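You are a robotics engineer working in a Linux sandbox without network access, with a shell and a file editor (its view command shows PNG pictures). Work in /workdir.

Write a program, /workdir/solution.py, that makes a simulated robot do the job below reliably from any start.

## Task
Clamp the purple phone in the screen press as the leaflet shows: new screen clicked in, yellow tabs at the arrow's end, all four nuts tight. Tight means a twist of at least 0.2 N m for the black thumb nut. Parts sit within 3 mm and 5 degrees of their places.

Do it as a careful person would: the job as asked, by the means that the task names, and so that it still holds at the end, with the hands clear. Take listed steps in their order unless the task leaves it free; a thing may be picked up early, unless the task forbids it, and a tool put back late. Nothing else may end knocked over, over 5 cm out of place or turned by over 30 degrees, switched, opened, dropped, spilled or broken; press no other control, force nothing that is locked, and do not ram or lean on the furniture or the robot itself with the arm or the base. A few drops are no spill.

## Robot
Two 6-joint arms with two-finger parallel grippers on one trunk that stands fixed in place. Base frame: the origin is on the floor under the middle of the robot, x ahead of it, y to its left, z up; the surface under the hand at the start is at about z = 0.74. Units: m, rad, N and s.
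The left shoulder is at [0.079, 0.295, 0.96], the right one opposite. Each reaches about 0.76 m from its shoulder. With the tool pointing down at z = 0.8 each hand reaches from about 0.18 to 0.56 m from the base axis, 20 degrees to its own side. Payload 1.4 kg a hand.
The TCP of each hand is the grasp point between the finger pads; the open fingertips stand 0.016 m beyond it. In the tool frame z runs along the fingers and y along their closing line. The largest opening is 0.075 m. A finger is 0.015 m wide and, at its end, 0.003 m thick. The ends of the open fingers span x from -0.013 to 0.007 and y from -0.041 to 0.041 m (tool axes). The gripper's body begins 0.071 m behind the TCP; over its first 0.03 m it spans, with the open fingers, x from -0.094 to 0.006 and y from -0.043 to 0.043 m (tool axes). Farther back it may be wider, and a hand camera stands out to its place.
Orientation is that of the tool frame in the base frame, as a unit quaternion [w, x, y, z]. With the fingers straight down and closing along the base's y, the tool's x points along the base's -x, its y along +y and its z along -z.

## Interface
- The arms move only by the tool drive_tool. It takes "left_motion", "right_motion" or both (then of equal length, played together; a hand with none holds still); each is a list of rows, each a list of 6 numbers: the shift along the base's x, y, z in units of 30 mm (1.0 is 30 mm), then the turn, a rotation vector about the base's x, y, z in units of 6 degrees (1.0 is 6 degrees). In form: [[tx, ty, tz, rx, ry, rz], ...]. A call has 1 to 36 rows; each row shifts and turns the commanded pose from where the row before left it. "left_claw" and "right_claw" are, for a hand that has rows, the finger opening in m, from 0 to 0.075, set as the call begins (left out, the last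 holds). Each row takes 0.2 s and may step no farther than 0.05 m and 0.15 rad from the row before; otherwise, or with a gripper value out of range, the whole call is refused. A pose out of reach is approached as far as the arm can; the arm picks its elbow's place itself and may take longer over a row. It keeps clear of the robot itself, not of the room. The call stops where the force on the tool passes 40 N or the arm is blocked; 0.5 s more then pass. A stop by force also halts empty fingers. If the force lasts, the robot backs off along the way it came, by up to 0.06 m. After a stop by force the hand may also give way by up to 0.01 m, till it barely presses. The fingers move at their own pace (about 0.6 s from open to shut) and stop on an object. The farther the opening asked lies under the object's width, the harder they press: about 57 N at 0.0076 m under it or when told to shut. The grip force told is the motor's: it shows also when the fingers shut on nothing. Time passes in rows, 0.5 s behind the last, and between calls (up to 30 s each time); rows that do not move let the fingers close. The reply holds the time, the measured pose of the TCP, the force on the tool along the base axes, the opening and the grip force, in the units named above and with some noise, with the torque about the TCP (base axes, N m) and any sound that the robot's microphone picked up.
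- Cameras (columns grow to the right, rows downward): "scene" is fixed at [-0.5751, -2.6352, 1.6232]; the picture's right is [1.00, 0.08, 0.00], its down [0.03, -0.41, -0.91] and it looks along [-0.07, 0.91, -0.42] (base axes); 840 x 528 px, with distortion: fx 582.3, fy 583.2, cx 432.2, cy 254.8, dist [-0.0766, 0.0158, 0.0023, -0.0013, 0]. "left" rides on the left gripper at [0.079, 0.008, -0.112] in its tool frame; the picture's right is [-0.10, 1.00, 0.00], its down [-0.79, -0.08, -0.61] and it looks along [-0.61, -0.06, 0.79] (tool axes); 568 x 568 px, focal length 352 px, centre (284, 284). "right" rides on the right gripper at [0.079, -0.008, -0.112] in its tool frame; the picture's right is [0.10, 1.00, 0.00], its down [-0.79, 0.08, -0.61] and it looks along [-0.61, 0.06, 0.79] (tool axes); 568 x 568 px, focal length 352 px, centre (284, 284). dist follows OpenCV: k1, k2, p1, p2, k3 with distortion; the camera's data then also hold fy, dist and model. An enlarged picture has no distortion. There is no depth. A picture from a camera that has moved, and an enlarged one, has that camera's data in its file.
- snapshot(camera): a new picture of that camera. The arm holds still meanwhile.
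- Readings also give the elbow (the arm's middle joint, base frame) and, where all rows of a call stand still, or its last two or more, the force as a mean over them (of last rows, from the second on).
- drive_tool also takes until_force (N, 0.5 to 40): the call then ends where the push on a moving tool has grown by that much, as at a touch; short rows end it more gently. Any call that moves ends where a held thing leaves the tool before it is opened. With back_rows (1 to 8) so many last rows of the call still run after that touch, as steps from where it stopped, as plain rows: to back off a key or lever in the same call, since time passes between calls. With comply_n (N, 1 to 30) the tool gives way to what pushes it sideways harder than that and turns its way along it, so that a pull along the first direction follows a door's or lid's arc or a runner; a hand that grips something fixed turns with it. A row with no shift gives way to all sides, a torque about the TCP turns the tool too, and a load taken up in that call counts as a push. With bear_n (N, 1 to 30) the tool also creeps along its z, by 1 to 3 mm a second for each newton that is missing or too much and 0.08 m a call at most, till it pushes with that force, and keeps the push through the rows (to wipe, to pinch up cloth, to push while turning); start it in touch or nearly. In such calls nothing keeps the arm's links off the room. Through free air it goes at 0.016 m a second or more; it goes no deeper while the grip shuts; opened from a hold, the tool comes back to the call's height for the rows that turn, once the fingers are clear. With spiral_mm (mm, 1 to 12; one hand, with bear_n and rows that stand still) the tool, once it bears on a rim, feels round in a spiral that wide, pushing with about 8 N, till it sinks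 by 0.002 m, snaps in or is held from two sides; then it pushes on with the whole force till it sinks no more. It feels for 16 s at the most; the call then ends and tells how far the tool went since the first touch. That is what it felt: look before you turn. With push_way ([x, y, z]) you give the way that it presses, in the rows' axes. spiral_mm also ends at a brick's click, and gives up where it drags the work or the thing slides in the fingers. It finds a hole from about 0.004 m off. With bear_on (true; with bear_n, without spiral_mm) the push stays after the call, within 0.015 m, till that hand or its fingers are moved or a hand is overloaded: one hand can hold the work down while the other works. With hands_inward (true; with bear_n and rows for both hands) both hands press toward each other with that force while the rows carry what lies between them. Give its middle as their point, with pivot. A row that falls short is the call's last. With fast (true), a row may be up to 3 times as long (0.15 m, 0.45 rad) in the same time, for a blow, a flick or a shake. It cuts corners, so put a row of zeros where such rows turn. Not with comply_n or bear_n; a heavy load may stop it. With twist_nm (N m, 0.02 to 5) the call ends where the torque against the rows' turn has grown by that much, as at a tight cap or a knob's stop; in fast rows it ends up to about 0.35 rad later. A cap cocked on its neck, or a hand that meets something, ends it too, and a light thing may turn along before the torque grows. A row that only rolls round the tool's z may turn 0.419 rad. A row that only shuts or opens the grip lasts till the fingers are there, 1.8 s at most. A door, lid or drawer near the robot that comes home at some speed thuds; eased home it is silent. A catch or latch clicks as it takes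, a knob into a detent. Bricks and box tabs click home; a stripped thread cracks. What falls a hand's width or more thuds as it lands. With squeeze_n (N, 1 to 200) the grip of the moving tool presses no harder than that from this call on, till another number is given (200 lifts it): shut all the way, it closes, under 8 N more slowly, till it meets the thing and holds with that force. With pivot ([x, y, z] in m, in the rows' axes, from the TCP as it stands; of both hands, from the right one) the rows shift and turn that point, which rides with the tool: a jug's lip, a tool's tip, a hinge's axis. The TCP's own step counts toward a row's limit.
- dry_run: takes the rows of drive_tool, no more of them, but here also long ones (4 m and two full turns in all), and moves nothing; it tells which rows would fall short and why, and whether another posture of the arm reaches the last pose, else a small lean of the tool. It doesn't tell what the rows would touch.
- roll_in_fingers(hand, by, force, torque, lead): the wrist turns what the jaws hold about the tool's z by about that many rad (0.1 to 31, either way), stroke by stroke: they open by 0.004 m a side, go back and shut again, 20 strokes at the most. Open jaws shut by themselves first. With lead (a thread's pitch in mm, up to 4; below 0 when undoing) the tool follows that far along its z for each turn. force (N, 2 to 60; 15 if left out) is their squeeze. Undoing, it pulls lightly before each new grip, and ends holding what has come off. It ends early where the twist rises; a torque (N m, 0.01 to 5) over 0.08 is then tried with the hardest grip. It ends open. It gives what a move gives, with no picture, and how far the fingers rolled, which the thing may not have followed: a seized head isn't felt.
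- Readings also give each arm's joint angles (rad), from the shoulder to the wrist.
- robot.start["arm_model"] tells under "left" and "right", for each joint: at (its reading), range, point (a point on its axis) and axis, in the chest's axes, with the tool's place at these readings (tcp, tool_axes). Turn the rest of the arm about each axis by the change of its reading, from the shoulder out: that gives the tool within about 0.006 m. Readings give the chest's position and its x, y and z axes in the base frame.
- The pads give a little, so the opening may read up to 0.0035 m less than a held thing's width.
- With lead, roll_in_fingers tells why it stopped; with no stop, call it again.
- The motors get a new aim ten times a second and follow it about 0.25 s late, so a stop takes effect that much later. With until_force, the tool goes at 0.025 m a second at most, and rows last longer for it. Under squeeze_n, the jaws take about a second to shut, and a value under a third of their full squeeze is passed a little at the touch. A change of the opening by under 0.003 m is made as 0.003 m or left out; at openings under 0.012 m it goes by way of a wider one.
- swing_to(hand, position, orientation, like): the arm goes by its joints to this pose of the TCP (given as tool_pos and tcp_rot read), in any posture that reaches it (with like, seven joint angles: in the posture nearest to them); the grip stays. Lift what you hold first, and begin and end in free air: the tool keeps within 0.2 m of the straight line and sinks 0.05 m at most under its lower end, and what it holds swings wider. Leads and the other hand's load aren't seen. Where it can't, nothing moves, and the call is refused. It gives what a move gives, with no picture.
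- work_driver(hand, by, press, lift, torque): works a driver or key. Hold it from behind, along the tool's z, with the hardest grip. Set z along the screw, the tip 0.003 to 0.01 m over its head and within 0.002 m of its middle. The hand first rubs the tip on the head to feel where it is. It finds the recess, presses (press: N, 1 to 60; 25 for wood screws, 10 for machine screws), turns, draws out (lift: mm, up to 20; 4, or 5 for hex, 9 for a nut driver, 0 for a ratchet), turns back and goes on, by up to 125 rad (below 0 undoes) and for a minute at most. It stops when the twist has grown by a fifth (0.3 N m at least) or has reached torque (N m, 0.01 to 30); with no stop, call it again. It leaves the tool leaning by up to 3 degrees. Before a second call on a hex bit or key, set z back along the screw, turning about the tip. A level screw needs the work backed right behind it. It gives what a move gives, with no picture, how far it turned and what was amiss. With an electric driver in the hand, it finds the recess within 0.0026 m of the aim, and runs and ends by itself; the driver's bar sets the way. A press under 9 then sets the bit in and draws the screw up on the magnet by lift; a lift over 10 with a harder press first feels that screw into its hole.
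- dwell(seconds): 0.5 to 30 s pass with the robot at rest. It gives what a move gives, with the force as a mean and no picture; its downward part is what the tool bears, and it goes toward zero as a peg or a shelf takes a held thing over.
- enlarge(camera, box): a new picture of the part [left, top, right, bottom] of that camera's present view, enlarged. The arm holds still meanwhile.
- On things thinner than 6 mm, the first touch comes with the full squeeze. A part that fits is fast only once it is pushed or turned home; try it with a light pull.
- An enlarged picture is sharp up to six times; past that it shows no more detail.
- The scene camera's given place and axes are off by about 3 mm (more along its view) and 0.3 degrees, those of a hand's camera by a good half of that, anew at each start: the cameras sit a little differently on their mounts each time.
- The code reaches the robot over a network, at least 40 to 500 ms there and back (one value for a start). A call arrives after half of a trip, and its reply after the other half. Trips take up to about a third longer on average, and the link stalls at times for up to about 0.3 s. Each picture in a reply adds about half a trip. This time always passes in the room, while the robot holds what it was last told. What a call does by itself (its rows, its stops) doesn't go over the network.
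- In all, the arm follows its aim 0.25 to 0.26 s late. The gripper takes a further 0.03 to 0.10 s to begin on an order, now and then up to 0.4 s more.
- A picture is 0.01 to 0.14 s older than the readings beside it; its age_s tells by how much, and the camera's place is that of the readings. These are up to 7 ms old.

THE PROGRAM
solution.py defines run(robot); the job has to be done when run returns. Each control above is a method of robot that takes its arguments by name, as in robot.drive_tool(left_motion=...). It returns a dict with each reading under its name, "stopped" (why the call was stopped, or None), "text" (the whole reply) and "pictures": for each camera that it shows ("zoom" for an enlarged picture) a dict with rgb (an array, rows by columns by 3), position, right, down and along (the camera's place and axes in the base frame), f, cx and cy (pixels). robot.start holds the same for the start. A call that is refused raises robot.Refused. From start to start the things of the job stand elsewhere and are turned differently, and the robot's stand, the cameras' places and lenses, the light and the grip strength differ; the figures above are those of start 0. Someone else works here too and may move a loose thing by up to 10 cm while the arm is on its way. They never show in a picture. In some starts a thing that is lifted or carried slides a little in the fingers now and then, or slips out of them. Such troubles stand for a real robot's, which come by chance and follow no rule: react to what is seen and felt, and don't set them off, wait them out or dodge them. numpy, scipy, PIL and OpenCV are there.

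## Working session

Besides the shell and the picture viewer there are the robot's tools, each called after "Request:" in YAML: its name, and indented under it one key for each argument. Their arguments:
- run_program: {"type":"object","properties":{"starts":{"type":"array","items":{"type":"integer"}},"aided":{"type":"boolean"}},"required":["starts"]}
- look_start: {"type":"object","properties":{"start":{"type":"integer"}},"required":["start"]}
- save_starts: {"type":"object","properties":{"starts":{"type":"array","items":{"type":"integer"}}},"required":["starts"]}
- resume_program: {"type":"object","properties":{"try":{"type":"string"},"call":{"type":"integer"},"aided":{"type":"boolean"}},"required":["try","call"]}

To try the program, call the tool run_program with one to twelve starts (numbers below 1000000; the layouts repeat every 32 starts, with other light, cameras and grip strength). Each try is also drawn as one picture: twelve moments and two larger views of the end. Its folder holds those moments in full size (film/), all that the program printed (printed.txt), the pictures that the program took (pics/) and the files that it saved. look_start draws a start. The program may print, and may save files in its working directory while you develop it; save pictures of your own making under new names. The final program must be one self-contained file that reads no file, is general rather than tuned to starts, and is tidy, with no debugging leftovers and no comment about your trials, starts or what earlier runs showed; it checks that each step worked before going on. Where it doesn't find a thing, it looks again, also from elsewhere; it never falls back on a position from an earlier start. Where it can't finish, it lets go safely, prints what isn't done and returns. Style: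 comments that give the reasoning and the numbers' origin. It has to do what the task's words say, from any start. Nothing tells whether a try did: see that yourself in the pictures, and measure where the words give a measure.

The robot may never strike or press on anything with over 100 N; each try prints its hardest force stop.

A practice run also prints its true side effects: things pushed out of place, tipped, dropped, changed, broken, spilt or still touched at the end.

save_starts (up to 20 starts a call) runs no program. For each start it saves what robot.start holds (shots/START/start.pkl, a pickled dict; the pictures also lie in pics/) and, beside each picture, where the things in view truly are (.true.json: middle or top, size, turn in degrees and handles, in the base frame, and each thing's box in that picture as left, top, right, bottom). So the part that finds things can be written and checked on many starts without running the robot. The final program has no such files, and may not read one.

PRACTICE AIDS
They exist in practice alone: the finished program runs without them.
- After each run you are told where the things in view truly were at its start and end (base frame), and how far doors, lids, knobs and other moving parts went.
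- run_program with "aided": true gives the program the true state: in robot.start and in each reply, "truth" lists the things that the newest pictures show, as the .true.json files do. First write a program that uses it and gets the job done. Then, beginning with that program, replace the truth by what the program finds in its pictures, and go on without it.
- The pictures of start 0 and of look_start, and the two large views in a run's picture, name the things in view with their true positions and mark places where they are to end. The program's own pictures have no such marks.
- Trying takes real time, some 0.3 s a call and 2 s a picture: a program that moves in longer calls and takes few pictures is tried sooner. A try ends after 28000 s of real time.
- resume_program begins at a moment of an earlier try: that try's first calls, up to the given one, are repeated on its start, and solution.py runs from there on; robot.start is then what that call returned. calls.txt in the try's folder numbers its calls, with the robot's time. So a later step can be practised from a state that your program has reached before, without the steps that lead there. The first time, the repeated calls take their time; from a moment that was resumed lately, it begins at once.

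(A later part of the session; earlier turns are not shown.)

```bash
cd /workdir/dev; cat src/10_geom* src/20_shapes* src/30_vision*
```

```text
import re
from collections import namedtuple
from functools import lru_cache, partial
from itertools import product

import cv2
import numpy as np
from scipy.ndimage import gaussian_filter1d
from scipy.spatial import ConvexHull
from scipy.spatial.transform import Rotation

MM = 1e-3
DEG = np.pi / 180
UP = np.array([0.0, 0.0, 1.0])


# ---------------------------------------------------------------- poses (4 x 4 matrices)

def rot_x(a):
    c, s = np.cos(a), np.sin(a)
    return np.array([[1, 0, 0, 0], [0, c, -s, 0], [0, s, c, 0], [0, 0, 0, 1.0]])


def rot_y(a):
    c, s = np.cos(a), np.sin(a)
    return np.array([[c, 0, s, 0], [0, 1, 0, 0], [-s, 0, c, 0], [0, 0, 0, 1.0]])


def rot_z(a):
    c, s = np.cos(a), np.sin(a)
    return np.array([[c, -s, 0, 0], [s, c, 0, 0], [0, 0, 1, 0], [0, 0, 0, 1.0]])


def shift(x=0.0, y=0.0, z=0.0):
    pose = np.eye(4)
    pose[:3, 3] = x, y, z
    return pose


def flat(x, y, z, yaw):
    """Pose of a thing that lies level."""
    return shift(x, y, z) @ rot_z(yaw)


def inv(pose):
    out = np.eye(4)
    out[:3, :3] = pose[:3, :3].T
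    out[:3, 3] = -out[:3, :3] @ pose[:3, 3]
    return out


def apply(pose, points):
    return np.asarray(points, float) @ pose[:3, :3].T + pose[:3, 3]


def moved(pose, step):
    """The pose shifted by step[:3] and turned about its own origin by step[3:], in the outer axes."""
    out = pose.copy()
    out[:3, :3] = cv2.Rodrigues(np.array(step[3:], float))[0] @ pose[:3, :3]
    out[:3, 3] += step[:3]
    return out


def between(start, end):
    """The step that takes start to end: moved(start, step) == end."""
    turn = Rotation.from_matrix(end[:3, :3] @ start[:3, :3].T).as_rotvec()
    return np.r_[end[:3, 3] - start[:3, 3], turn]


def raised(pose, height):
    return shift(z=height) @ pose


def yaw_of(pose):
    return np.arctan2(pose[1, 0], pose[0, 0])


def tilt_of(pose):
    return np.arccos(np.clip(pose[2, 2], -1, 1))


def wrap(angle):
    return (angle + np.pi) % (2 * np.pi) - np.pi


def norm(vector):
    return float(np.linalg.norm(vector))


def pointing(yaw, pitch=0.0, lean=0.0):
    """Tool axes: straight down, then leaned about its x, pitched about the closing line
    (above zero the camera's side dips) and turned about the vertical."""
    return rot_z(yaw) @ rot_y(-pitch) @ rot_x(lean) @ np.diag([-1.0, 1, -1, 1])


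# ---------------------------------------------------------------- the arms' links
# Lengths and ranges are those of robot.start["arm_model"], turned to the upright posture.
# Joints: swivel, shoulder, elbow, wrist pitch, wrist yaw, roll; the right arm mirrors the left.

SIDE = {"left": 1, "right": -1}
UPPER_ARM, FOREARM, ELBOW_OFFSET = 0.264, 0.245, 0.06
WRIST, HAND, CRANK = 0.074, 0.1663, 0.044
STRETCHED = np.arctan2(ELBOW_OFFSET, FOREARM)
JOINT_LOW = np.array([-2.583, -1.536, -np.inf, -1.536, 0.035, -2.059])
JOINT_HIGH = np.array([3.019, 2.059, 3.054, 1.536, 3.107, 2.059])


def swivel_axis(hand):
    return np.array([0.06, 0.3 * SIDE[hand], 0.96])


def link_frames(hand, q):
    """The frame behind each joint, and last the tool's."""
    side = SIDE[hand]
    steps = [shift(*swivel_axis(hand)) @ rot_z(-side * q[0]),
             shift(0.02) @ rot_y(q[1]),
             shift(z=UPPER_ARM) @ rot_y(q[2]),
             shift(-ELBOW_OFFSET, 0, FOREARM) @ rot_y(q[3]),
             shift(z=WRIST) @ rot_x(-side * (q[4] - np.pi / 2)),
             rot_z(-side * q[5]),
             shift(CRANK, 0, HAND)]
    frames = steps[:1]
    for step in steps[1:]:
        frames.append(frames[-1] @ step)
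    return frames


def forward(hand, q):
    return link_frames(hand, q)[-1]


def inverse(hand, pose):
    """Joint angles (elbow up) for a tool pose; out of reach the elbow comes out bent backwards."""
    side = SIDE[hand]
    wrist = apply(pose, [-CRANK, 0, -HAND]) - swivel_axis(hand)
    swivel = np.arctan2(wrist[1], wrist[0])
    m = rot_z(-swivel) @ pose
    pitch = np.arctan2(m[0, 2], m[2, 2]) % (2 * np.pi)
    out = np.hypot(wrist[0], wrist[1]) - 0.02 - WRIST * np.sin(pitch)
    up = wrist[2] - WRIST * np.cos(pitch)
    lower = np.hypot(ELBOW_OFFSET, FOREARM)
    cosine = (out ** 2 + up ** 2 - UPPER_ARM ** 2 - lower ** 2) / (2 * UPPER_ARM * lower)
    bend = np.arccos(max(cosine, -1)) if cosine <= 1 else -np.sqrt(2 * (cosine - 1))
    shoulder = np.arctan2(out, up) - np.arctan2(lower * np.sin(bend), UPPER_ARM + lower * np.cos(bend))
    return np.array([-side * swivel, shoulder, bend + STRETCHED, pitch - shoulder - bend - STRETCHED,
                     np.pi / 2 + side * np.arcsin(np.clip(m[1, 2], -1, 1)), -side * np.arctan2(m[1, 0], m[1, 1])])


def room(q):
    """Room to the nearest joint limit in rad. Within 0.28 rad of full stretch the arm can't be placed
    finely, and the room there is counted in length: 0.1 stands for 15 mm of reach."""
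    bend = q[2] - STRETCHED
    return min(np.min(q - JOINT_LOW), np.min(JOINT_HIGH - q), 0.43 * (bend * abs(bend) - 0.28 ** 2))


def gravity_torques(hand, q):
    """Rough load (N m) on shoulder, elbow and wrist pitch; the links bend in step with it."""
    frames = link_frames(hand, q)
    masses = [(1, [0, 0, 0.13], 1.5), (2, [-0.05, 0, 0.12], 1.0), (3, [0, 0, 0.05], 0.45), (5, [0, 0, 0.07], 1.1)]
    outward = frames[0][:3, 0]
    return np.array([sum(9.8 * mass * outward @ (apply(frames[link], centre) - frames[joint][:3, 3])
                         for link, centre, mass in masses if link >= joint) for joint in (1, 2, 3)])


# ---------------------------------------------------------------- shapes

class Piece:
    """A convex solid, or a flat mark on a top (1) or bottom (-1) face. Its outline is looked for
    in the given colour."""

    def __init__(self, points_mm, colour=None, mark=0):
        self.points = np.array(points_mm, float) * MM
        self.colour, self.mark = colour, mark
        self.planes = None
        if not mark:
            planes = ConvexHull(self.points).equations
            self.planes = planes[np.unique(planes.round(5), axis=0, return_index=True)[1]]


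def rounded(length, width, radius, z, x=0.0, y=0.0):
    """Outline of a rectangle with round corners at height z."""
    points = []
    for quarter, (sx, sy) in enumerate([(1, 1), (-1, 1), (-1, -1), (1, -1)]):
        for a in np.linspace(quarter, quarter + 1, 5 if radius else 1) * np.pi / 2:
            points.append([x + sx * (length / 2 - radius) + radius * np.cos(a),
                           y + sy * (width / 2 - radius) + radius * np.sin(a), z])
    return points


def slab(length, width, radius, bottom, top, x=0.0, y=0.0):
    return rounded(length, width, radius, bottom, x, y) + rounded(length, width, radius, top, x, y)


def circle(diameter, z, x=0.0, y=0.0, corners=24):
    return [[x + diameter / 2 * np.cos(a), y + diameter / 2 * np.sin(a), z]
            for a in np.arange(corners) * 2 * np.pi / corners]


def rod(diameter, bottom, top, x=0.0, y=0.0, corners=24):
    return circle(diameter, bottom, x, y, corners) + circle(diameter, top, x, y, corners)


QUADRANTS = [(1, 1), (-1, -1), (1, -1), (-1, 1)]

# All sizes are in mm, measured by fitting these shapes to enlarged hand-camera pictures. Each origin
# is the middle of the underside. The arrow and the yellow tabs lie towards -x, a stop's wings towards +x.
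TABLE = 0.74
PLATE_TOP, BED_TOP, STUD_TOP = 16.0, 22.0, 70.0
PIN_X, STUD_X, STUD_Y, STOP_HOLE_X = 76.0, 36.0, 46.0, -7.6
NUT_HEAD, NUT_TOP = 6.7, 17.0


def bevelled(length, width, radius, height, bevel):
    return (slab(length, width, radius, bevel, height - bevel)
            + slab(length - 2 * bevel, width - 2 * bevel, radius - bevel, 0, height))


SHAPES = {
    "base": [Piece(slab(109.6, 47.7, 4, PLATE_TOP, BED_TOP - 0.4), "red"),
             Piece([[-80.5, -49.2, PLATE_TOP], [-64.1, -55.4, PLATE_TOP], [-64.1, -43, PLATE_TOP]], "yellow", mark=1),
             Piece(slab(200, 120, 7.6, 0, 14.8)),
             Piece(rounded(199.4, 119.1, 7.5, 15), "grey", mark=1),
             Piece(rounded(200, 120, 7.6, 2.7), "dark", mark=1)]
    + [Piece(rod(5.9, 56.6, STUD_TOP - 1.7, i * STUD_X, j * STUD_Y, 16) + circle(4.2, STUD_TOP, i * STUD_X, j * STUD_Y, 16),
             "steel") for i, j in QUADRANTS]
    + [Piece(rod(5.6, PLATE_TOP, 56.2, i * STUD_X, j * STUD_Y, 8)) for i, j in QUADRANTS]
    + [Piece(rod(5, PLATE_TOP, 27.3, i * PIN_X, j * 20, 8)) for i, j in QUADRANTS],
    "stop": [Piece([[x, y, z] for y in (-34, 34) for x, z in [(-15.5, 0), (-15.5, 26), (3.3, 26), (5.9, 23.3), (5.9, 0)]],
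                   "blue")]
    + [Piece([[x, s * y, z] for x in (5.9, 15.5) for y, z in [(29.6, 0), (29.6, 23), (32.5, 26), (34, 26), (34, 0)]],
             "blue") for s in (1, -1)]
    + [Piece(circle(7.3, 26, STOP_HOLE_X, y), "dark", mark=1) for y in (-20, 20)],
    "phone": [Piece(bevelled(124, 58, 8.6, 7, 0.9), "purple"),
              Piece(rounded(12.2, 25.2, 0, 7, -49.4), "yellow", mark=1),
              Piece(rounded(114.3, 50, 0, 7), "unpurple", mark=1)]
    + [Piece(slab(108, 0.8, 0, 5, 8, 0, y), "purple") for y in (-28.7, 28.7)]
    + [Piece(slab(0.8, 42, 0, 5, 8, x, 0), "purple") for x in (-61.7, 61.7)],
    "screen": [Piece(bevelled(120, 54.1, 6.2, 3, 0.8), "dark"),
               Piece(rounded(11.9, 25.2, 0, 2.9, -49.8), "tab", mark=1)],
    "pad": [Piece(bevelled(122, 55.9, 5.9, 8, 0.5), "yellow")],
    "plate": [Piece(bevelled(123, 57, 6, 10, 0.5)), Piece(rounded(122.4, 56.4, 6, 10), "silver", mark=1)],
    "bar": [Piece(slab(114, 19.8, 0, 0, 10), "red")]
    + [Piece(circle(7.2, 10, x), "dark", mark=1) for x in (-STUD_Y, STUD_Y)],
    "nut": [Piece(rod(26.2, NUT_HEAD, NUT_TOP, corners=36), "dark"), Piece(rod(15, 0, NUT_HEAD), "dark"),
            Piece(circle(6.6, NUT_TOP), "dark", mark=1), Piece(circle(6.6, 0), "dark", mark=-1)],
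    "leaflet": [Piece([[x, y, z] for y in (-300, 300) for x, z in [(0, 0), (200, 0), (180, 265)]])],
}
# In the phone the screen's black edge runs into shadows, and only its tab is a safe mark.
INLAID_SCREEN = [Piece(SHAPES["screen"][0].points / MM), SHAPES["screen"][1]]
TWO_WAY = ("bar", "pad", "plate")   # these look and work the same when turned round

FINGERTIP = 16.0
# Cuts through a finger in the tool frame: z, x on the camera's side, x on the far side, thickness.
FINGER_CUTS = [(16, 5.0, -5.0, 1.6), (14, 6.0, -6.8, 2.8), (-12.6, 7.1, -26.1, 6.6), (-36, 8.2, -46, 15.1),
               (-54, 8.8, -68, 22)]

# A 45 mm case behind the lens, square to the camera's view.
CAMERA_CASE = Piece([[x, y, z] for y in (-32, 32) for x, z in [(59, -125), (97, -96), (119, -124), (81, -153)]])


@lru_cache(maxsize=None)
def hand_shape(opening):
    """Both fingers, their slides, the gripper's body and the camera, for an opening in m."""
    half, pieces = opening / 2 / MM, []
    for s in (1, -1):
        cuts = [[[x, s * (half + y), z] for x in (near, far) for y in (0, thick)] for z, near, far, thick in FINGER_CUTS]
        pieces += [Piece(cuts[0] + cuts[1] + cuts[2], "dark"), Piece(cuts[2] + cuts[3], "dark"),
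                   Piece(cuts[3] + cuts[4], "dark"), Piece(slab(103, 24, 0, -72, -51, -40.5, s * (half + 11)))]
    return pieces + [Piece(slab(104, 100, 0, -170, -60, -44)), CAMERA_CASE]


def grounded(kind, pose, level=0.0):
    """The pose, raised till the thing's lowest point is at this height."""
    return raised(pose, level - min(apply(pose, piece.points)[:, 2].min() for piece in SHAPES[kind]))


def solids(pieces, pose):
    """The convex pieces as they stand: corners, planes and the box round them."""
    back, out = inv(pose), []
    for piece in pieces:
        if not piece.mark:
            corners = apply(pose, piece.points)
            out.append((corners, piece.planes @ back, corners.min(0), corners.max(0)))
    return out


def gap(first, second, enough):
    """A lower bound for the distance between two lists of solids, followed up to enough."""
    least = enough
    if not first or not second:
        return least
    lows, highs = np.array([solid[2] for solid in second]), np.array([solid[3] for solid in second])
    for corners, planes, low, high in first:
        for k in np.flatnonzero(np.maximum(lows - high, low - highs).max(1) < least):
            others, other_planes = second[k][:2]
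            least = min(least, max((others @ planes[:, :3].T + planes[:, 3]).min(0).max(),
                                   (corners @ other_planes[:, :3].T + other_planes[:, 3]).min(0).max()))
    return least


# ---------------------------------------------------------------- fitting shapes to a picture

def nominal_mount(hand):
    """The hand camera in the tool frame (x right, y down, z along its view), from the robot's data."""
    s = SIDE[hand]
    mount = shift(0.079, 0.0078 * s, -0.1123)
    mount[:3, :3] = Rotation.from_matrix([[-0.0973 * s, -0.7870, -0.6092],
                                          [0.9953, -0.0769 * s, -0.0595 * s],
                                          [0.0, -0.6120, 0.7908]]).as_matrix()
    return mount


def soft(x):
    return 0.5 + 0.5 * np.tanh(x)


def membership(rgb, colour):
    """How far (0 to 1) white-balanced pixels have the colour; ratios, so that shade doesn't count."""
    r, g, b = rgb[..., 0], rgb[..., 1], rgb[..., 2]
    level = np.maximum(np.maximum(r, g), b) + 12
    if colour == "blue":
        return soft(((b - np.maximum(r, 0.5 * (r + g))) / level - 0.25) / 0.15) * soft((b - g) / level / 0.1 + 0.5)
    if colour == "red":
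        return soft(((r - np.maximum(g, b)) / level - 0.25) / 0.15)
    if colour == "yellow":
        return soft(((np.minimum(r, g) - b) / level - 0.27) / 0.12)
    if colour == "unpurple":
        return -membership(rgb, "purple")
    if colour == "purple":
        return soft(((np.minimum(r, b) - g) / level - 0.06) / 0.06)
    green = soft(((g - 0.5 * (r + b)) / level - 0.09) / 0.06) * soft((g - r) / level / 0.05 - 1)
    if colour == "green":
        return green
    if colour == "grey":
        return 1 - green
    if colour == "steel":
        return np.log(rgb.min(-1) + 8) / 1.5
    brightness = np.log(rgb.mean(-1) + 8) / 1.5
    if colour == "tab":
        # Glare on the glass bleaches the yellow, but leaves it lighter than the black round it.
        return brightness + membership(rgb, "yellow")
    if colour == "silver":
        # The plate is a few per cent bluer than the white rests.
        return brightness + 4 * np.clip((b - g) / level, -0.1, 0.07)
    return -brightness


class Body:
    """A shape at a pose."""

    def __init__(self, kind, pose, pieces=None):
        self.kind, self.pose = kind, pose
        self.pieces = pieces or SHAPES[kind]
        self.support = 0.0   # share of the visible outline that the last fit found
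        self.samples = 0
        self.ends_known = kind not in TWO_WAY
        self.on = None       # the body that it is seated on

    @property
    def merit(self):
        """Above zero where the last fit found the body: half of its outline, and enough of that."""
        return self.support - 0.5 if self.samples >= 12 else -1.0


class View:
    """One hand-camera picture, with the tool pose it is believed to be taken from."""

    def __init__(self, picture, tool, mount, fingers, gain=(1.0, 1.0, 1.0)):
        self.rgb = picture["rgb"].astype(np.float32) * np.float32(gain)
        self.f = picture["f"]
        self.centre = np.array([picture["cx"], picture["cy"]]) - 0.5
        self.size = np.array(self.rgb.shape[1::-1])
        self.tool, self.mount, self.fingers = tool, mount, fingers[:-1]

    @property
    def camera(self):
        return self.tool @ self.mount

    def project(self, points):
        local = apply(inv(self.camera), points)
        return self.centre + self.f * local[..., :2] / np.maximum(local[..., 2:], 0.005)

    def rays(self, pixels):
        local = np.concatenate([(pixels - self.centre) / self.f, np.ones_like(pixels[..., :1])], -1)
        return local @ self.camera[:3, :3].T

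    def on_level(self, pixels, z):
        rays, eye = self.rays(np.asarray(pixels, float)), self.camera[:3, 3]
        return eye + rays * ((z - eye[2]) / np.minimum(rays[..., 2:], -1e-3))

    def sees(self, pixels, border=0):
        return np.all((pixels >= border) & (pixels < self.size - 1 - border), axis=-1)

    def silhouette(self, pieces, pose):
        mask = np.zeros(self.rgb.shape[:2], np.uint8)
        for piece in pieces:
            if not piece.mark:
                hull = cv2.convexHull(np.clip(self.project(apply(pose, piece.points)), -9e3, 9e3).astype(np.float32))
                cv2.fillConvexPoly(mask, (hull * 8).astype(np.int32), 1, shift=3)
        return mask


def ray_entry(planes, eye, rays, margin=0.0):
    """Where (in units of the rays) they enter a convex solid, or infinity where they miss it."""
    along = rays @ planes[:, :3].T
    along = np.where(np.abs(along) < 1e-12, 1e-12, along)
    t = -(planes[:, :3] @ eye + planes[:, 3] - margin) / along
    enter, leave = np.where(along < 0, t, -9e9).max(1), np.where(along > 0, t, 9e9).min(1)
    return np.where((enter < leave) & (leave > 0), enter, np.inf)


def outline(view, body, scene, spacing=5.0):
    """Points (body frame) on the body's visible outlines, their outward picture normals and pieces."""
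    eye = view.camera[:3, 3]
    points, normals, owners = [], [], []
    for index, piece in enumerate(body.pieces):
        world = apply(body.pose, piece.points)
        if piece.colour is None or apply(inv(view.camera), world)[:, 2].min() < 0.02:
            continue
        sight = eye - world[0]
        if piece.mark and piece.mark * sight @ body.pose[:3, 2] < 0.2 * norm(sight):
            continue
        pixels = view.project(world)
        order = cv2.convexHull(pixels.astype(np.float32), returnPoints=False)[:, 0]
        order = np.r_[order, order[0]]
        sides = np.diff(pixels[order], axis=0)
        lengths = np.maximum(np.hypot(*sides.T), 1e-6)
        ends = np.r_[0, np.cumsum(lengths)]
        at = np.arange(0.5, ends[-1] / spacing) * spacing
        side = np.clip(np.searchsorted(ends, at) - 1, 0, len(sides) - 1)
        part = ((at - ends[side]) / lengths[side])[:, None]
        points.append(piece.points[order[side]] * (1 - part) + piece.points[order[side + 1]] * part)
        normals.append(sides[side][:, ::-1] * [1, -1] / lengths[side, None])
        owners.append(np.full(len(at), index))
    if not points:
        return np.zeros((0, 3)), np.zeros((0, 2)), np.zeros(0, int)
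    points, normals, owners = np.vstack(points), np.vstack(normals), np.concatenate(owners)
    world = apply(body.pose, points)
    pixels = view.project(world)
    keep = view.sees(pixels, 4)
    points, normals, owners, world, pixels = (a[keep] for a in (points, normals, owners, world, pixels))
    colours = np.array([piece.colour or "" for piece in body.pieces])[owners]
    solid = np.array([not piece.mark for piece in body.pieces])[owners]
    beside = view.rays(pixels + 2 * normals)
    keep = np.ones(len(points), bool)
    others = [other for other in scene if other is not body]
    if body.kind != "fingers":
        others.append(Body("fingers", view.tool, view.fingers))
    for other in [body] + others:
        back = inv(other.pose)
        local_eye, sight, past = apply(back, eye), (world - eye) @ back[:3, :3].T, beside @ back[:3, :3].T
        # Things that are known less exactly than the body's own pieces hide a little more.
        margin = 0.0 if other is body else 0.8 * MM
        for index, piece in enumerate(other.pieces):
            if piece.mark or not may_overlap(view, other, piece, pixels):
                continue
            foreign = ~((other is body) & (owners == index))
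            keep &= ~(foreign & (ray_entry(piece.planes, local_eye, sight, margin) < 0.995))
            alike = foreign & solid & (colours == piece.colour)
            if alike.any():
                keep &= ~(alike & np.isfinite(ray_entry(piece.planes, local_eye, past, margin)))
    return points[keep], normals[keep], owners[keep]


def may_overlap(view, body, piece, pixels):
    if not len(pixels):
        return False
    corners = view.project(apply(body.pose, piece.points))
    return np.all(corners.min(0) < pixels.max(0) + 20) and np.all(corners.max(0) > pixels.min(0) - 20)


def find_edges(view, pixels, normals, colours, reach):
    """For each outline point, the offset (px) to the edge where its colour ends, and the edge's strength."""
    steps = np.arange(-reach - 4, reach + 4.1, 0.5)
    profile = 0
    for aside in (-1.2, 0, 1.2):
        grid = (pixels + aside * normals[:, ::-1] * [1, -1])[:, None] + steps[:, None] * normals[:, None]
        profile = profile + cv2.remap(view.rgb, grid.astype(np.float32), None, cv2.INTER_LINEAR,
                                      borderMode=cv2.BORDER_REPLICATE) / 3
    inside = np.zeros(profile.shape[:2])
    for colour in set(colours):
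        inside[colours == colour] = membership(profile[colours == colour], colour)
    drop = -gaussian_filter1d(inside, 1.6, axis=1, order=1, mode="nearest") * 5
    score = drop * (1 - 0.5 * (steps / reach) ** 2) * (np.abs(steps) <= reach)
    best = np.clip(score.argmax(1), 8, len(steps) - 9)
    rows = np.arange(len(best))[:, None]
    # Ratios shift an edge towards its darker side; the plain colour step close by has no such bias.
    near = best[:, None] + np.arange(-3, 4)
    change = profile[rows[:, 0], best + 4] - profile[rows[:, 0], best - 4]
    slope = np.einsum("nkc,nc->nk", gaussian_filter1d(profile, 1.4, axis=1, order=1)[rows, near], change)
    peak = np.clip(slope.argmax(1), 1, 5)
    left, mid, right = (slope[rows[:, 0], peak + k] for k in (-1, 0, 1))
    fine = np.clip(0.5 * (left - right) / np.minimum(left - 2 * mid + right, -1e-6), -1, 1)
    return steps[best] + 0.5 * (peak - 3 + fine), drop[rows[:, 0], best]


def measure(view, body, scene, reach):
    points, normals, owners = outline(view, body, scene)
    if len(points) < 6:
        return None
    pixels = view.project(apply(body.pose, points))
    offsets, strength = find_edges(view, pixels, normals, np.array([body.pieces[i].colour for i in owners]), reach)
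    return points, normals, pixels + offsets[:, None] * normals, np.clip((strength - 0.03) / 0.08, 0, 1), owners


def residuals(view, body, found):
    """Distances (px) of the outline from the found edges, and how they change with each point's place."""
    points, normals, targets = found[:3]
    world = apply(body.pose, points)
    local = apply(inv(view.camera), world)
    gradient = np.c_[normals, -(normals * local[:, :2]).sum(1) / local[:, 2]] * view.f / local[:, 2:]
    return ((view.project(world) - targets) * normals).sum(1), gradient @ view.camera[:3, :3].T, world


def spread(*sigmas):
    return np.diag(np.concatenate(sigmas) ** 2)


def fit(view, bodies, covariance, scene=(), reaches=(10, 5, 2.5), guesses=None):
    """Move the bodies and the tool till the outlines lie on the picture's edges.

    covariance is the prior for their steps (the tool's last); the posterior is returned.
    guesses gives some bodies a pose to start the search from."""
    scene = list(bodies) + [other for other in scene if other not in bodies]
    prior, size = np.linalg.inv(covariance), len(covariance)
    first = [body.pose for body in bodies] + [view.tool]
    for body in bodies:
        body.pose = (guesses or {}).get(body, body.pose)
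    for reach in reaches:
        found = [measure(view, body, scene, reach) for body in bodies]
        for scale in (0.6 * reach, 0.4 * reach, 0.3 * reach, 0.25 * reach):
            now = [body.pose for body in bodies] + [view.tool]
            matrix = prior.copy()
            vector = -prior @ np.concatenate([between(a, b) for a, b in zip(first, now)])
            for k, (body, edges) in enumerate(zip(bodies, found)):
                if edges is None:
                    continue
                error, gradient, world = residuals(view, body, edges)
                jacobian = np.zeros((len(error), size))
                jacobian[:, 6 * k:6 * k + 6] = np.c_[gradient, np.cross(world - body.pose[:3, 3], gradient)]
                jacobian[:, -6:] = -np.c_[gradient, np.cross(world - view.tool[:3, 3], gradient)]
                # Neighbouring points share their errors, so each counts as if it were good to 1 px only.
                weight = edges[3] / (1 + (error / scale) ** 2) ** 2 / max(1.0, scale)
                matrix += jacobian.T @ (weight[:, None] * jacobian)
                vector -= jacobian.T @ (weight * error)
            step = np.linalg.solve(matrix, vector).reshape(-1, 6)
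            for body, change in zip(bodies, step):
                body.pose = moved(body.pose, change)
            view.tool = moved(view.tool, step[-1])
    for body, edges in zip(bodies, found):
        body.samples, body.support = 0, 0.0
        if edges is not None:
            close = np.abs(residuals(view, body, edges)[0]) < max(1.0, view.f / 700)
            body.samples, body.support = len(close), float(np.mean(close * edges[3]))
    return np.linalg.inv(matrix)
```

```bash
cd /workdir/dev; cat src/40_arm* src/50_world* src/55_find*
```

```text
# ---------------------------------------------------------------- the arms

class Trouble(Exception):
    """A step did not work."""


class Lost(Trouble):
    """A thing is not where the map has it."""

    def __init__(self, body):
        super().__init__(f"lost sight of the {body.kind}")
        self.body = body


class Ears:
    """The robot, listened to at every call: the screen snaps as it goes home and pops if it comes out."""

    def __init__(self, robot):
        self.robot, self.start, self.clicked = robot, robot.start, False

    def __getattr__(self, control):
        def call(**arguments):
            try:
                reply = getattr(self.robot, control)(**arguments)
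            except self.robot.Refused as refusal:
                raise Trouble(f"{control} was refused: {refusal}") from refusal
            for sound in re.findall("snap|pop", " ".join(re.findall("heard:.*", reply["text"]))):
                self.clicked = sound == "snap"
            return reply
        return call


# What parts the true tool pose from the read one, as one sigma each: joint offsets, bending per N m
# at three joints, the stand's place; then what changes with every move: joint play and a remainder.
ERROR_SIGMA = np.r_[np.array([1, 1.5, 1.5, 3, 3, 3]) * DEG, np.full(3, 0.1 * DEG), np.full(3, 2 * MM),
                    np.full(6, 0.12 * DEG), np.full(3, 0.3 * MM)]
PASSING = slice(12, 21)
OPEN = 0.075
PAD_GIVE = 0.4 * MM   # a held thing is about this much wider than the opening reads
TOUCH = 8.0           # N; after a shake, friction alone shows as up to 4 N upward
# Joint friction holds the arm up to 0.25 degrees (wrist: 0.4) off its aim; a fading shake frees it.
SHAKE = np.array([0.3, 0.3, -0.3, 0.85, 0.85, 1.0]) * DEG


class Arm:
    """One arm. Poses given to its moves are true ones; the error model turns them into aims."""

    def __init__(self, robot, hand, world):
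        self.robot, self.hand, self.world = robot, hand, world
        self.reply = robot.start
        self.aim = self.reading
        self.errors = np.zeros(len(ERROR_SIGMA))
        self.mount = nominal_mount(hand)
        self.calibrated = False
        self.gain = np.ones(3)
        self.held = None      # the body in the fingers
        self.in_hand = None   # its pose in the tool frame
        self.hold_seen = False
        self.hold_width = 0.0
        world.enter(self, ERROR_SIGMA)

    @property
    def reading(self):
        w, x, y, z = self.reply[self.hand + "_tcp_rot"]
        pose = shift(*self.reply[self.hand + "_tool_pos"])
        pose[:3, :3] = Rotation.from_quat([x, y, z, w]).as_matrix()
        return pose

    @property
    def width(self):
        return self.reply[self.hand + "_grip_width"]

    @property
    def tool(self):
        return self.truly(self.reading)

    def bending(self, q, errors):
        bend = errors[:6] + errors[12:18]
        bend[1:4] += errors[6:9] * gravity_torques(self.hand, q)
        return bend

    def truly(self, reading, errors=None):
        errors = self.errors if errors is None else errors
        q = inverse(self.hand, reading)
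        return (shift(*(errors[9:12] + errors[18:])) @ forward(self.hand, q + self.bending(q, errors))
                @ inv(forward(self.hand, q)) @ reading)

    def joints_for(self, pose):
        q = inverse(self.hand, shift(*-(self.errors[9:12] + self.errors[18:])) @ pose)
        return q - self.bending(q, self.errors)

    def aim_for(self, pose):
        """The reading that goes with a true pose; beyond reach, with the nearest pose on the stretched arm."""
        q = self.joints_for(pose)
        return forward(self.hand, q + max(0.0, STRETCHED + 0.1 - q[2]) * np.array([0, -0.49, 1, -0.51, 0, 0]))

    def room_at(self, pose):
        return room(self.joints_for(pose))

    def sensitivity(self):
        """How the true tool pose changes with each error."""
        reading = self.reading
        tool = self.truly(reading)
        return np.array([between(tool, self.truly(reading, self.errors + 1e-5 * unit)) / 1e-5
                         for unit in np.eye(len(self.errors))]).T

    def drive(self, aims, opening=None, **options):
        """Send the aim through these read poses; false if the robot stopped or fell short."""
        rows, last = [], self.aim
        for aim in aims:
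            step = between(last, aim)
            count = int(max(norm(step[:3]) / 0.045, norm(step[3:]) / 0.14)) + 1
            rows += [np.r_[step[:3] / 0.03, step[3:] / (6 * DEG)] / count] * count
            last = aim
        # Rows count to two decimals, so what is rounded off one is carried over to the next.
        rows = np.diff(np.cumsum(rows, axis=0).round(2), axis=0, prepend=0).round(2).tolist()
        if opening is not None:
            options[self.hand + "_claw"] = float(np.clip(opening, 0, OPEN))
        start, complete = self.aim, True
        for first in range(0, len(rows), 36):
            self.reply = self.robot.drive_tool(**{self.hand + "_motion": rows[first:first + 36]}, **options)
            if self.reply["stopped"] or "short by" in self.reply["text"]:
                complete = False
                break
        # After a stop the robot has put its aim to where the tool is.
        self.aim = last if complete else self.reading
        self.world.forget(self, 0.0 if max(norm(between(start, aim)) for aim in aims) > 0.05 else 0.7)
        if self.held:
            self.held.pose = self.tool @ self.in_hand
            if self.width < self.hold_width - 0.005 or "left the tool" in (self.reply["stopped"] or ""):
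                body, self.held = self.held, None
                raise Lost(body)
        return complete

    def line(self, pose, pace=0.02):
        """Aims along the straight line to a true pose, one for each pace (m) or 0.1 rad."""
        start = self.truly(self.aim)
        step = between(start, pose)
        count = int(max(norm(step[:3]) / pace, norm(step[3:]) / 0.1)) + 1
        return [self.aim_for(moved(start, step * k / count)) for k in range(1, count + 1)]

    def shaken(self, aims, strength=1.5):
        """The aims with a fading shake on them, which ends at the last one."""
        aims = aims + aims[-1:] * max(5, 10 - len(aims))
        fade = np.minimum(1, np.arange(len(aims), 0, -1) / 10) * (-1) ** np.arange(len(aims))
        return [forward(self.hand, inverse(self.hand, aim) + SHAKE * strength * k)
                for aim, k in zip(aims, fade)] + aims[-1:]

    def glide(self, pose, pace=0.02, opening=None):
        return self.drive(self.line(pose, pace), opening)

    def settle(self, pose, within=0.6 * MM):
        """Bring the tool to a pose in free air, taking out friction and the sag under a load.
        False if something holds it up."""
        for attempt in range(10):
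            self.drive(self.shaken(self.line(pose, 0.01)))
            if self.reply["stopped"] or self.reply[self.hand + "_force"][2] > TOUCH:
                return False
            error = between(self.aim, self.reading)
            off = norm(error[:2]) + 0.25 * abs(error[2]) + 0.03 * norm(error[3:])
            # Each attempt ends up to a millimetre off by chance, so a small error is hardly fed back.
            self.aim = moved(self.aim, (0.25 if off < 2.5 * MM else 0.75) * error)
            if off < within * (1 + attempt / 5):
                break
        return True

    def bear_down(self, aims, force, **options):
        """Go through the aims while the tool sinks, truly plumb, till it bears with this force."""
        way = between(self.aim_for(self.tool), self.aim_for(raised(self.tool, -0.01)))[:3]
        self.drive(aims, bear_n=force, push_way=[float(v) for v in way / norm(way)], **options)
        self.aim = self.reading

    def within_reach(self, pose, most=28 * DEG, load=np.eye(4)):
        """The pose (of the tool, or of a load in it), leaned outward as far as it takes to reach it."""
        outward = pose[:3, 3] - swivel_axis(self.hand)
        axis = np.cross(outward, UP) / norm(outward[:2])
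        tried = [moved(pose, np.r_[0, 0, 0, axis * angle]) for angle in np.linspace(0, most, 15)]
        return max(tried, key=lambda lean: min(self.room_at(lean @ inv(load)), 0.02))

    def require(self, complete):
        """A move through free air may fall short a little, but nothing should stop it."""
        if not complete and self.reply["stopped"]:
            raise Trouble(f"the {self.hand} arm was stopped: {self.reply['stopped']}")

    def grip(self, opening, force=None, rows=2):
        self.drive([self.aim] * rows, opening, **({} if force is None else {"squeeze_n": force}))

    def view_of(self, picture, wide=True):
        if wide:
            self.gain = white_balance(picture["rgb"], self.gain)
        fingers = hand_shape(round(self.width + (PAD_GIVE if self.held else 0), 4))
        return View(picture, self.tool, self.mount, fingers, self.gain)

    def look(self, at=None, radius=None):
        """A picture; enlarged to the ball round a point, if one is given."""
        if at is None:
            return self.view_of(self.robot.snapshot(camera=self.hand)["pictures"][self.hand])
        wide = self.robot.start["pictures"][self.hand]
        size = wide["rgb"].shape[0]
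        local = apply(inv(self.tool @ self.mount), at)
        half = int(np.clip(wide["f"] * radius / local[2], size / 10, size / 2))
        u, v = np.clip([wide["cx"], wide["cy"]] + wide["f"] * local[:2] / local[2], half, size - half).astype(int)
        box = [int(u - half), int(v - half), int(u + half), int(v + half)]
        return self.view_of(self.robot.enlarge(camera=self.hand, box=box)["pictures"]["zoom"], wide=False)


# ---------------------------------------------------------------- the map

FIXED = np.full(6, 1e-6)


def lever(rider, body):
    """The matrix that takes a small step of the body to that of a thing fixed on it."""
    matrix = np.eye(6)
    matrix[:3, 3:] = np.cross(rider.pose[:3, 3] - body.pose[:3, 3], np.eye(3))
    return matrix


class World:
    """The bodies and both arms' errors, estimated together (a Kalman filter): the same level things,
    seen from many postures, tell how far each arm truly is from its readings."""

    def __init__(self):
        self.bodies = []
        self.slots = {}
        self.covariance = np.zeros((0, 0))

    def enter(self, thing, sigma, on=None):
        """Take a thing in, or forget what was known of it beyond sigma. On another body, it rides with that."""
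        if thing not in self.slots:
            self.slots[thing] = np.arange(len(sigma)) + len(self.covariance)
            self.covariance = np.pad(self.covariance, (0, len(sigma)))
        slot = self.slots[thing]
        link = np.zeros((len(slot), len(self.covariance)))
        if on:
            link[:, self.slots[on]] = lever(thing, on)
        self.covariance[slot, :] = link @ self.covariance
        self.covariance[:, slot] = self.covariance @ link.T
        self.covariance[slot, slot] += np.square(sigma)
        if isinstance(thing, Body):
            thing.on = on
            self.bodies += [thing] * (thing not in self.bodies)

    def blur(self, body, sigma):
        """The body, and what rides on it, may have moved by about sigma."""
        link = np.zeros((len(self.covariance), 6))
        for other in [body] + self.riders(body):
            link[self.slots[other]] = lever(other, body) * sigma
        self.covariance += link @ link.T

    def move(self, body, change):
        for other in [body] + self.riders(body):
            other.pose = change @ other.pose

    def riders(self, body):
        return [other for other in self.bodies if other.on is body]

    def forget(self, arm, kept):
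        """A move has shaken the joints' play anew."""
        slot = self.slots[arm][PASSING]
        arm.errors[PASSING] *= kept
        self.covariance[slot, :] *= kept
        self.covariance[:, slot] *= kept
        self.covariance[slot, slot] += (1 - kept ** 2) * ERROR_SIGMA[PASSING] ** 2

    def of_kind(self, kind):
        return [body for body in self.bodies if body.kind == kind]

    def selection(self, arm, bodies):
        """The matrix that takes the filter's state to steps of the bodies and of the tool."""
        matrix = np.zeros((6 * len(bodies) + 6, len(self.covariance)))
        for k, body in enumerate(bodies):
            matrix[6 * k + np.arange(6), self.slots[body]] = 1
        matrix[-6:, self.slots[arm]] = arm.sensitivity()
        return matrix

    def tool_covariance(self, arm):
        matrix = self.selection(arm, [])
        return matrix @ self.covariance @ matrix.T

    def observe(self, arm, view, bodies, reaches=(10, 5, 2.5), guesses=None):
        """Fit the bodies to a picture just taken and learn from those that are really there."""
        while bodies:
            view.tool = arm.tool
            before = [body.pose for body in bodies] + [view.tool]
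            matrix = self.selection(arm, bodies)
            prior = matrix @ self.covariance @ matrix.T + 1e-11 * np.eye(len(matrix))
            posterior = fit(view, bodies, prior, self.bodies, reaches, guesses)
            step = np.concatenate([between(a, b) for a, b in zip(before, [body.pose for body in bodies] + [view.tool])])
            for body, pose in zip(bodies, before):
                body.pose = pose
            worst = min(bodies, key=lambda body: body.merit)
            if worst.merit < 0:
                bodies = [body for body in bodies if body is not worst]
                continue
            gain = np.linalg.solve(prior, matrix @ self.covariance).T
            self.covariance = self.covariance - gain @ (prior - posterior) @ gain.T
            self.covariance = (self.covariance + self.covariance.T) / 2
            change = gain @ step
            for thing, slot in self.slots.items():
                if isinstance(thing, Arm):
                    thing.errors += change[slot]
                else:
                    thing.pose = moved(thing.pose, change[slot])
            break
        view.tool = arm.tool
        if arm.held:
            arm.held.pose = view.tool @ arm.in_hand
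        return bodies


# ---------------------------------------------------------------- finding things anywhere in a picture

MAT = np.array([112.0, 157.0, 140.0])   # the green mat's colour where the rests come out neutral
REST_TOP, RAIL_TOP = 5.0, 12.0
# For each kind: the colour of its patch, and the height (mm) at which it lies at first.
LOOKS = {"base": ("red", 0), "phone": ("purple", RAIL_TOP), "screen": ("dark", RAIL_TOP), "pad": ("yellow", RAIL_TOP),
         "bar": ("red", RAIL_TOP), "stop": ("blue", 0), "plate": ("silver", RAIL_TOP)}


def white_balance(rgb, last):
    mat = membership(rgb.astype(np.float32), "green") > 0.7
    return MAT / np.median(rgb[mat], axis=0) if mat.sum() > 8000 else last


def work_area(view):
    """Pixels that show the table within the arms' reach and are clear of the hand."""
    grid = np.stack(np.meshgrid(*map(np.arange, view.size)), -1)
    ground = view.on_level(grid, TABLE)
    hand = cv2.dilate(view.silhouette(view.fingers, view.tool), np.ones((3, 3)), iterations=int(view.f / 90))
    return (ground[..., 0] > 0.13) & (ground[..., 0] < 0.76) & (np.abs(ground[..., 1]) < 0.72) & (hand == 0)


def patches(view, colour, area, thinnest=1):
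    """The filled patches of a colour, as masks, without spurs thinner than so many pixels."""
    smooth = cv2.GaussianBlur(view.rgb, (0, 0), 1.2 if colour == "silver" else 0.7)
    top, tint = smooth.max(-1), (smooth[..., 2] - smooth[..., 1]) / (smooth.max(-1) + 12)
    if colour == "silver":
        masks = [(tint > least) & (tint < 0.15) & (top > 150) for least in (0.005, 0.02, 0.035)]
    elif colour == "dark":
        # Shadows are nearly as dark, so several limits are tried.
        masks = [(top < most) & (top - smooth.min(-1) < 30) for most in (32, 42, 56, 75, 105)]
    else:
        masks = [membership(smooth, colour) > 0.5]
    for mask in masks:
        mask = cv2.morphologyEx((mask & area).astype(np.uint8), cv2.MORPH_CLOSE, np.ones((3, 3)),
                                iterations=3 if colour in ("purple", "red") else 1)
        mask = cv2.morphologyEx(mask, cv2.MORPH_OPEN, np.ones((thinnest, thinnest)))
        for contour in cv2.findContours(mask, cv2.RETR_EXTERNAL, cv2.CHAIN_APPROX_SIMPLE)[0]:
            if colour != "blue":
                contour = cv2.convexHull(contour)
            if cv2.contourArea(contour) > 120:
                patch = cv2.drawContours(np.zeros_like(mask), [contour], -1, 1, -1)
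                # Only the phone is a ring of its colour; inside it are a dark and a pale part.
                if colour == "purple" or mask[patch > 0].mean() > 0.75:
                    yield patch


def middle(mask):
    moments = cv2.moments(mask, True)
    return np.array([moments["m10"], moments["m01"]]) / max(moments["m00"], 1)


def lay_on(view, patch, pieces, pose):
    """Slide a pose along the table till its silhouette lies on the patch; gives their overlap too."""
    z = apply(pose, pieces[0].points)[:, 2].mean()
    aim = view.on_level(middle(patch), z)
    pose = shift(*(aim - apply(pose, pieces[0].points).mean(0))) @ pose
    mask = view.silhouette(pieces, pose)
    if mask.any():
        pose = shift(*(aim - view.on_level(middle(mask), z))) @ pose
        mask = view.silhouette(pieces, pose)
    return cv2.countNonZero(mask & patch) / cv2.countNonZero(mask | patch), pose


def yellow_end(view, body):
    """How yellow the place of the body's tab or arrow is, less the place it would have if turned round."""
    mark = next(piece for piece in body.pieces if piece.mark and piece.colour in ("yellow", "tab"))
    inner = mark.points.mean(0) + 0.4 * (mark.points - mark.points.mean(0))
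    shades = []
    for pose in (body.pose, body.pose @ rot_z(np.pi)):
        pixels = view.project(apply(pose, inner))
        u, v = np.rint(pixels[view.sees(pixels)]).astype(int).T
        shades.append(membership(view.rgb[v, u], "yellow").sum() / len(inner))
    return shades[0] - shades[1]


def detect(view, kind, tool_covariance, area, astray=False, attitude=np.eye(4)):
    """Bodies of a kind that the picture shows, placed as seen from the tool's believed pose.
    One that has gone astray may lean, and lie anywhere from the mat up to the top of the stack."""
    colour = LOOKS[kind][0]
    levels = TABLE + np.array([0, 12, 25, 40, 55] if astray else [LOOKS[kind][1]]) * MM
    doubt = np.r_[0.02, 0.02, 0.008 if astray else 0.001, np.array([8, 8, 15] if astray else [0.3, 0.3, 15]) * DEG]
    pieces = SHAPES[kind][:3 if kind == "stop" else 1]
    length = np.ptp(pieces[0].points, axis=0).max()
    tool, found = view.tool, []
    if kind in ("screen", "plate") and not astray:
        # The open phone is dark inside and has a pale frame.
        for patch in patches(view, "purple", area):
            area = area & (patch == 0) if patch.sum() > 1500 else area
    for patch in patches(view, colour, area):
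        rim = view.on_level(cv2.findContours(patch, cv2.RETR_EXTERNAL, cv2.CHAIN_APPROX_SIMPLE)[0][0][:, 0],
                            levels[0] + 0.01)
        _, sides, angle = cv2.minAreaRect((rim[:, :2] / MM).astype(np.float32))
        if not 0.75 < max(sides) * MM / length < 1.6:
            continue
        along = (angle + 90 * (sides[1] > sides[0])) * DEG
        turns = np.arange(0, 360, 10) if kind == "stop" else (-8, -4, 0, 4, 8)
        tried = sorted((lay_on(view, patch, pieces, flat(0, 0, z, along + turn * DEG) @ grounded(kind, attitude))
                        for turn, z in product(turns, levels)), key=lambda item: -item[0])
        # A stop seen from its back looks much like one turned round, so both ways are fitted.
        tried = tried[:1] + [item for item in tried if item[1][:3, 1] @ tried[0][1][:3, 1] < -0.8][:1]
        fitted = []
        for overlap, pose in tried:
            if overlap > 0.62:
                body = Body(kind, pose)
                covariance = spread(doubt, np.zeros(6))
                covariance[6:, 6:] = tool_covariance + 1e-10 * np.eye(6)
                fit(view, [body], covariance, reaches=(12, 8, 5, 3, 2.5)[not astray:])
                body.pose, view.tool = tool @ inv(view.tool) @ body.pose, tool
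                fitted.append(body)
        body = max(fitted, key=lambda body: body.merit, default=None)
        if body is None or body.merit < 0.1 or any(norm((body.pose - old.pose)[:2, 3]) < 0.015 for old in found):
            continue
        shape = view.silhouette(pieces, body.pose)
        if area[shape > 0].mean() < 0.85 or not view.sees(view.project(apply(body.pose, pieces[0].points)), -8).all():
            continue
        if kind in ("base", "phone", "screen"):
            vote = yellow_end(view, body)
            body.ends_known = abs(vote) > 0.4
            body.pose = body.pose @ rot_z(np.pi * (vote < 0))
        found.append(body)
    return found


def dark_spots(view, ground=TABLE):
    """Dark patches of a nut's size (17 by 26 to 29 by 31 mm across the line of sight), with their places."""
    eye, found = view.camera[:3, 3], []
    thinnest = int(view.f * 0.002 / (eye[2] - TABLE)) * 2 + 1
    for patch in patches(view, "dark", work_area(view), thinnest):
        place = view.on_level(middle(patch), ground + 0.01)
        rays = view.rays(cv2.findContours(patch, cv2.RETR_EXTERNAL, cv2.CHAIN_APPROX_SIMPLE)[0][0][:, 0])
        rim = rays / np.linalg.norm(rays, axis=1, keepdims=True) * norm(place - eye)
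        across = np.linalg.svd([place - eye])[2][1:]
        sides = cv2.minAreaRect((rim @ across.T / MM).astype(np.float32))[1]
        fresh = all(cv2.countNonZero(patch ^ old) > 0.1 * cv2.countNonZero(old) for old in found)
        if min(sides) > 13 and 22 < max(sides) < 38 and fresh:
            found.append(patch)
            yield place, patch


def fit_nut(view, patch, scene, ground=TABLE + REST_TOP / 2 * MM):
    """The nut that explains a dark patch best; upright unless another way fits clearly better. It may lie
    upright, upside down, on its rim, or leaning. Its apparent size tells the mat from a rest."""
    ways = [(0, 0), (180, 0)] + list(product((25, 45, 68, 90), range(0, 360, 20)))
    laid = [lay_on(view, patch, SHAPES["nut"][:2], grounded("nut", rot_z(heading * DEG) @ rot_y(tilt * DEG), ground))
            for tilt, heading in ways]
    tool, fitted = view.tool, []
    for index, (_, pose) in enumerate(laid[:2] + sorted(laid[2:], key=lambda item: -item[0])[:4]):
        nut = Body("nut", pose)
        sigma = np.array([5, 5, 2.5]) * MM, np.array([1, 1, 0.1] if index < 2 else [12, 12, 12]) * DEG
        fit(view, [nut], spread(*sigma, FIXED), scene, np.array([5, 3, 2]) * view.f / 500)
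        view.tool = tool
        if index >= 2 and tilt_of(nut.pose) < 12 * DEG:
            continue
        fitted.append((nut.merit + (0.08 if index == 0 else 0), nut))
    return max(fitted, key=lambda item: item[0])[1]
```

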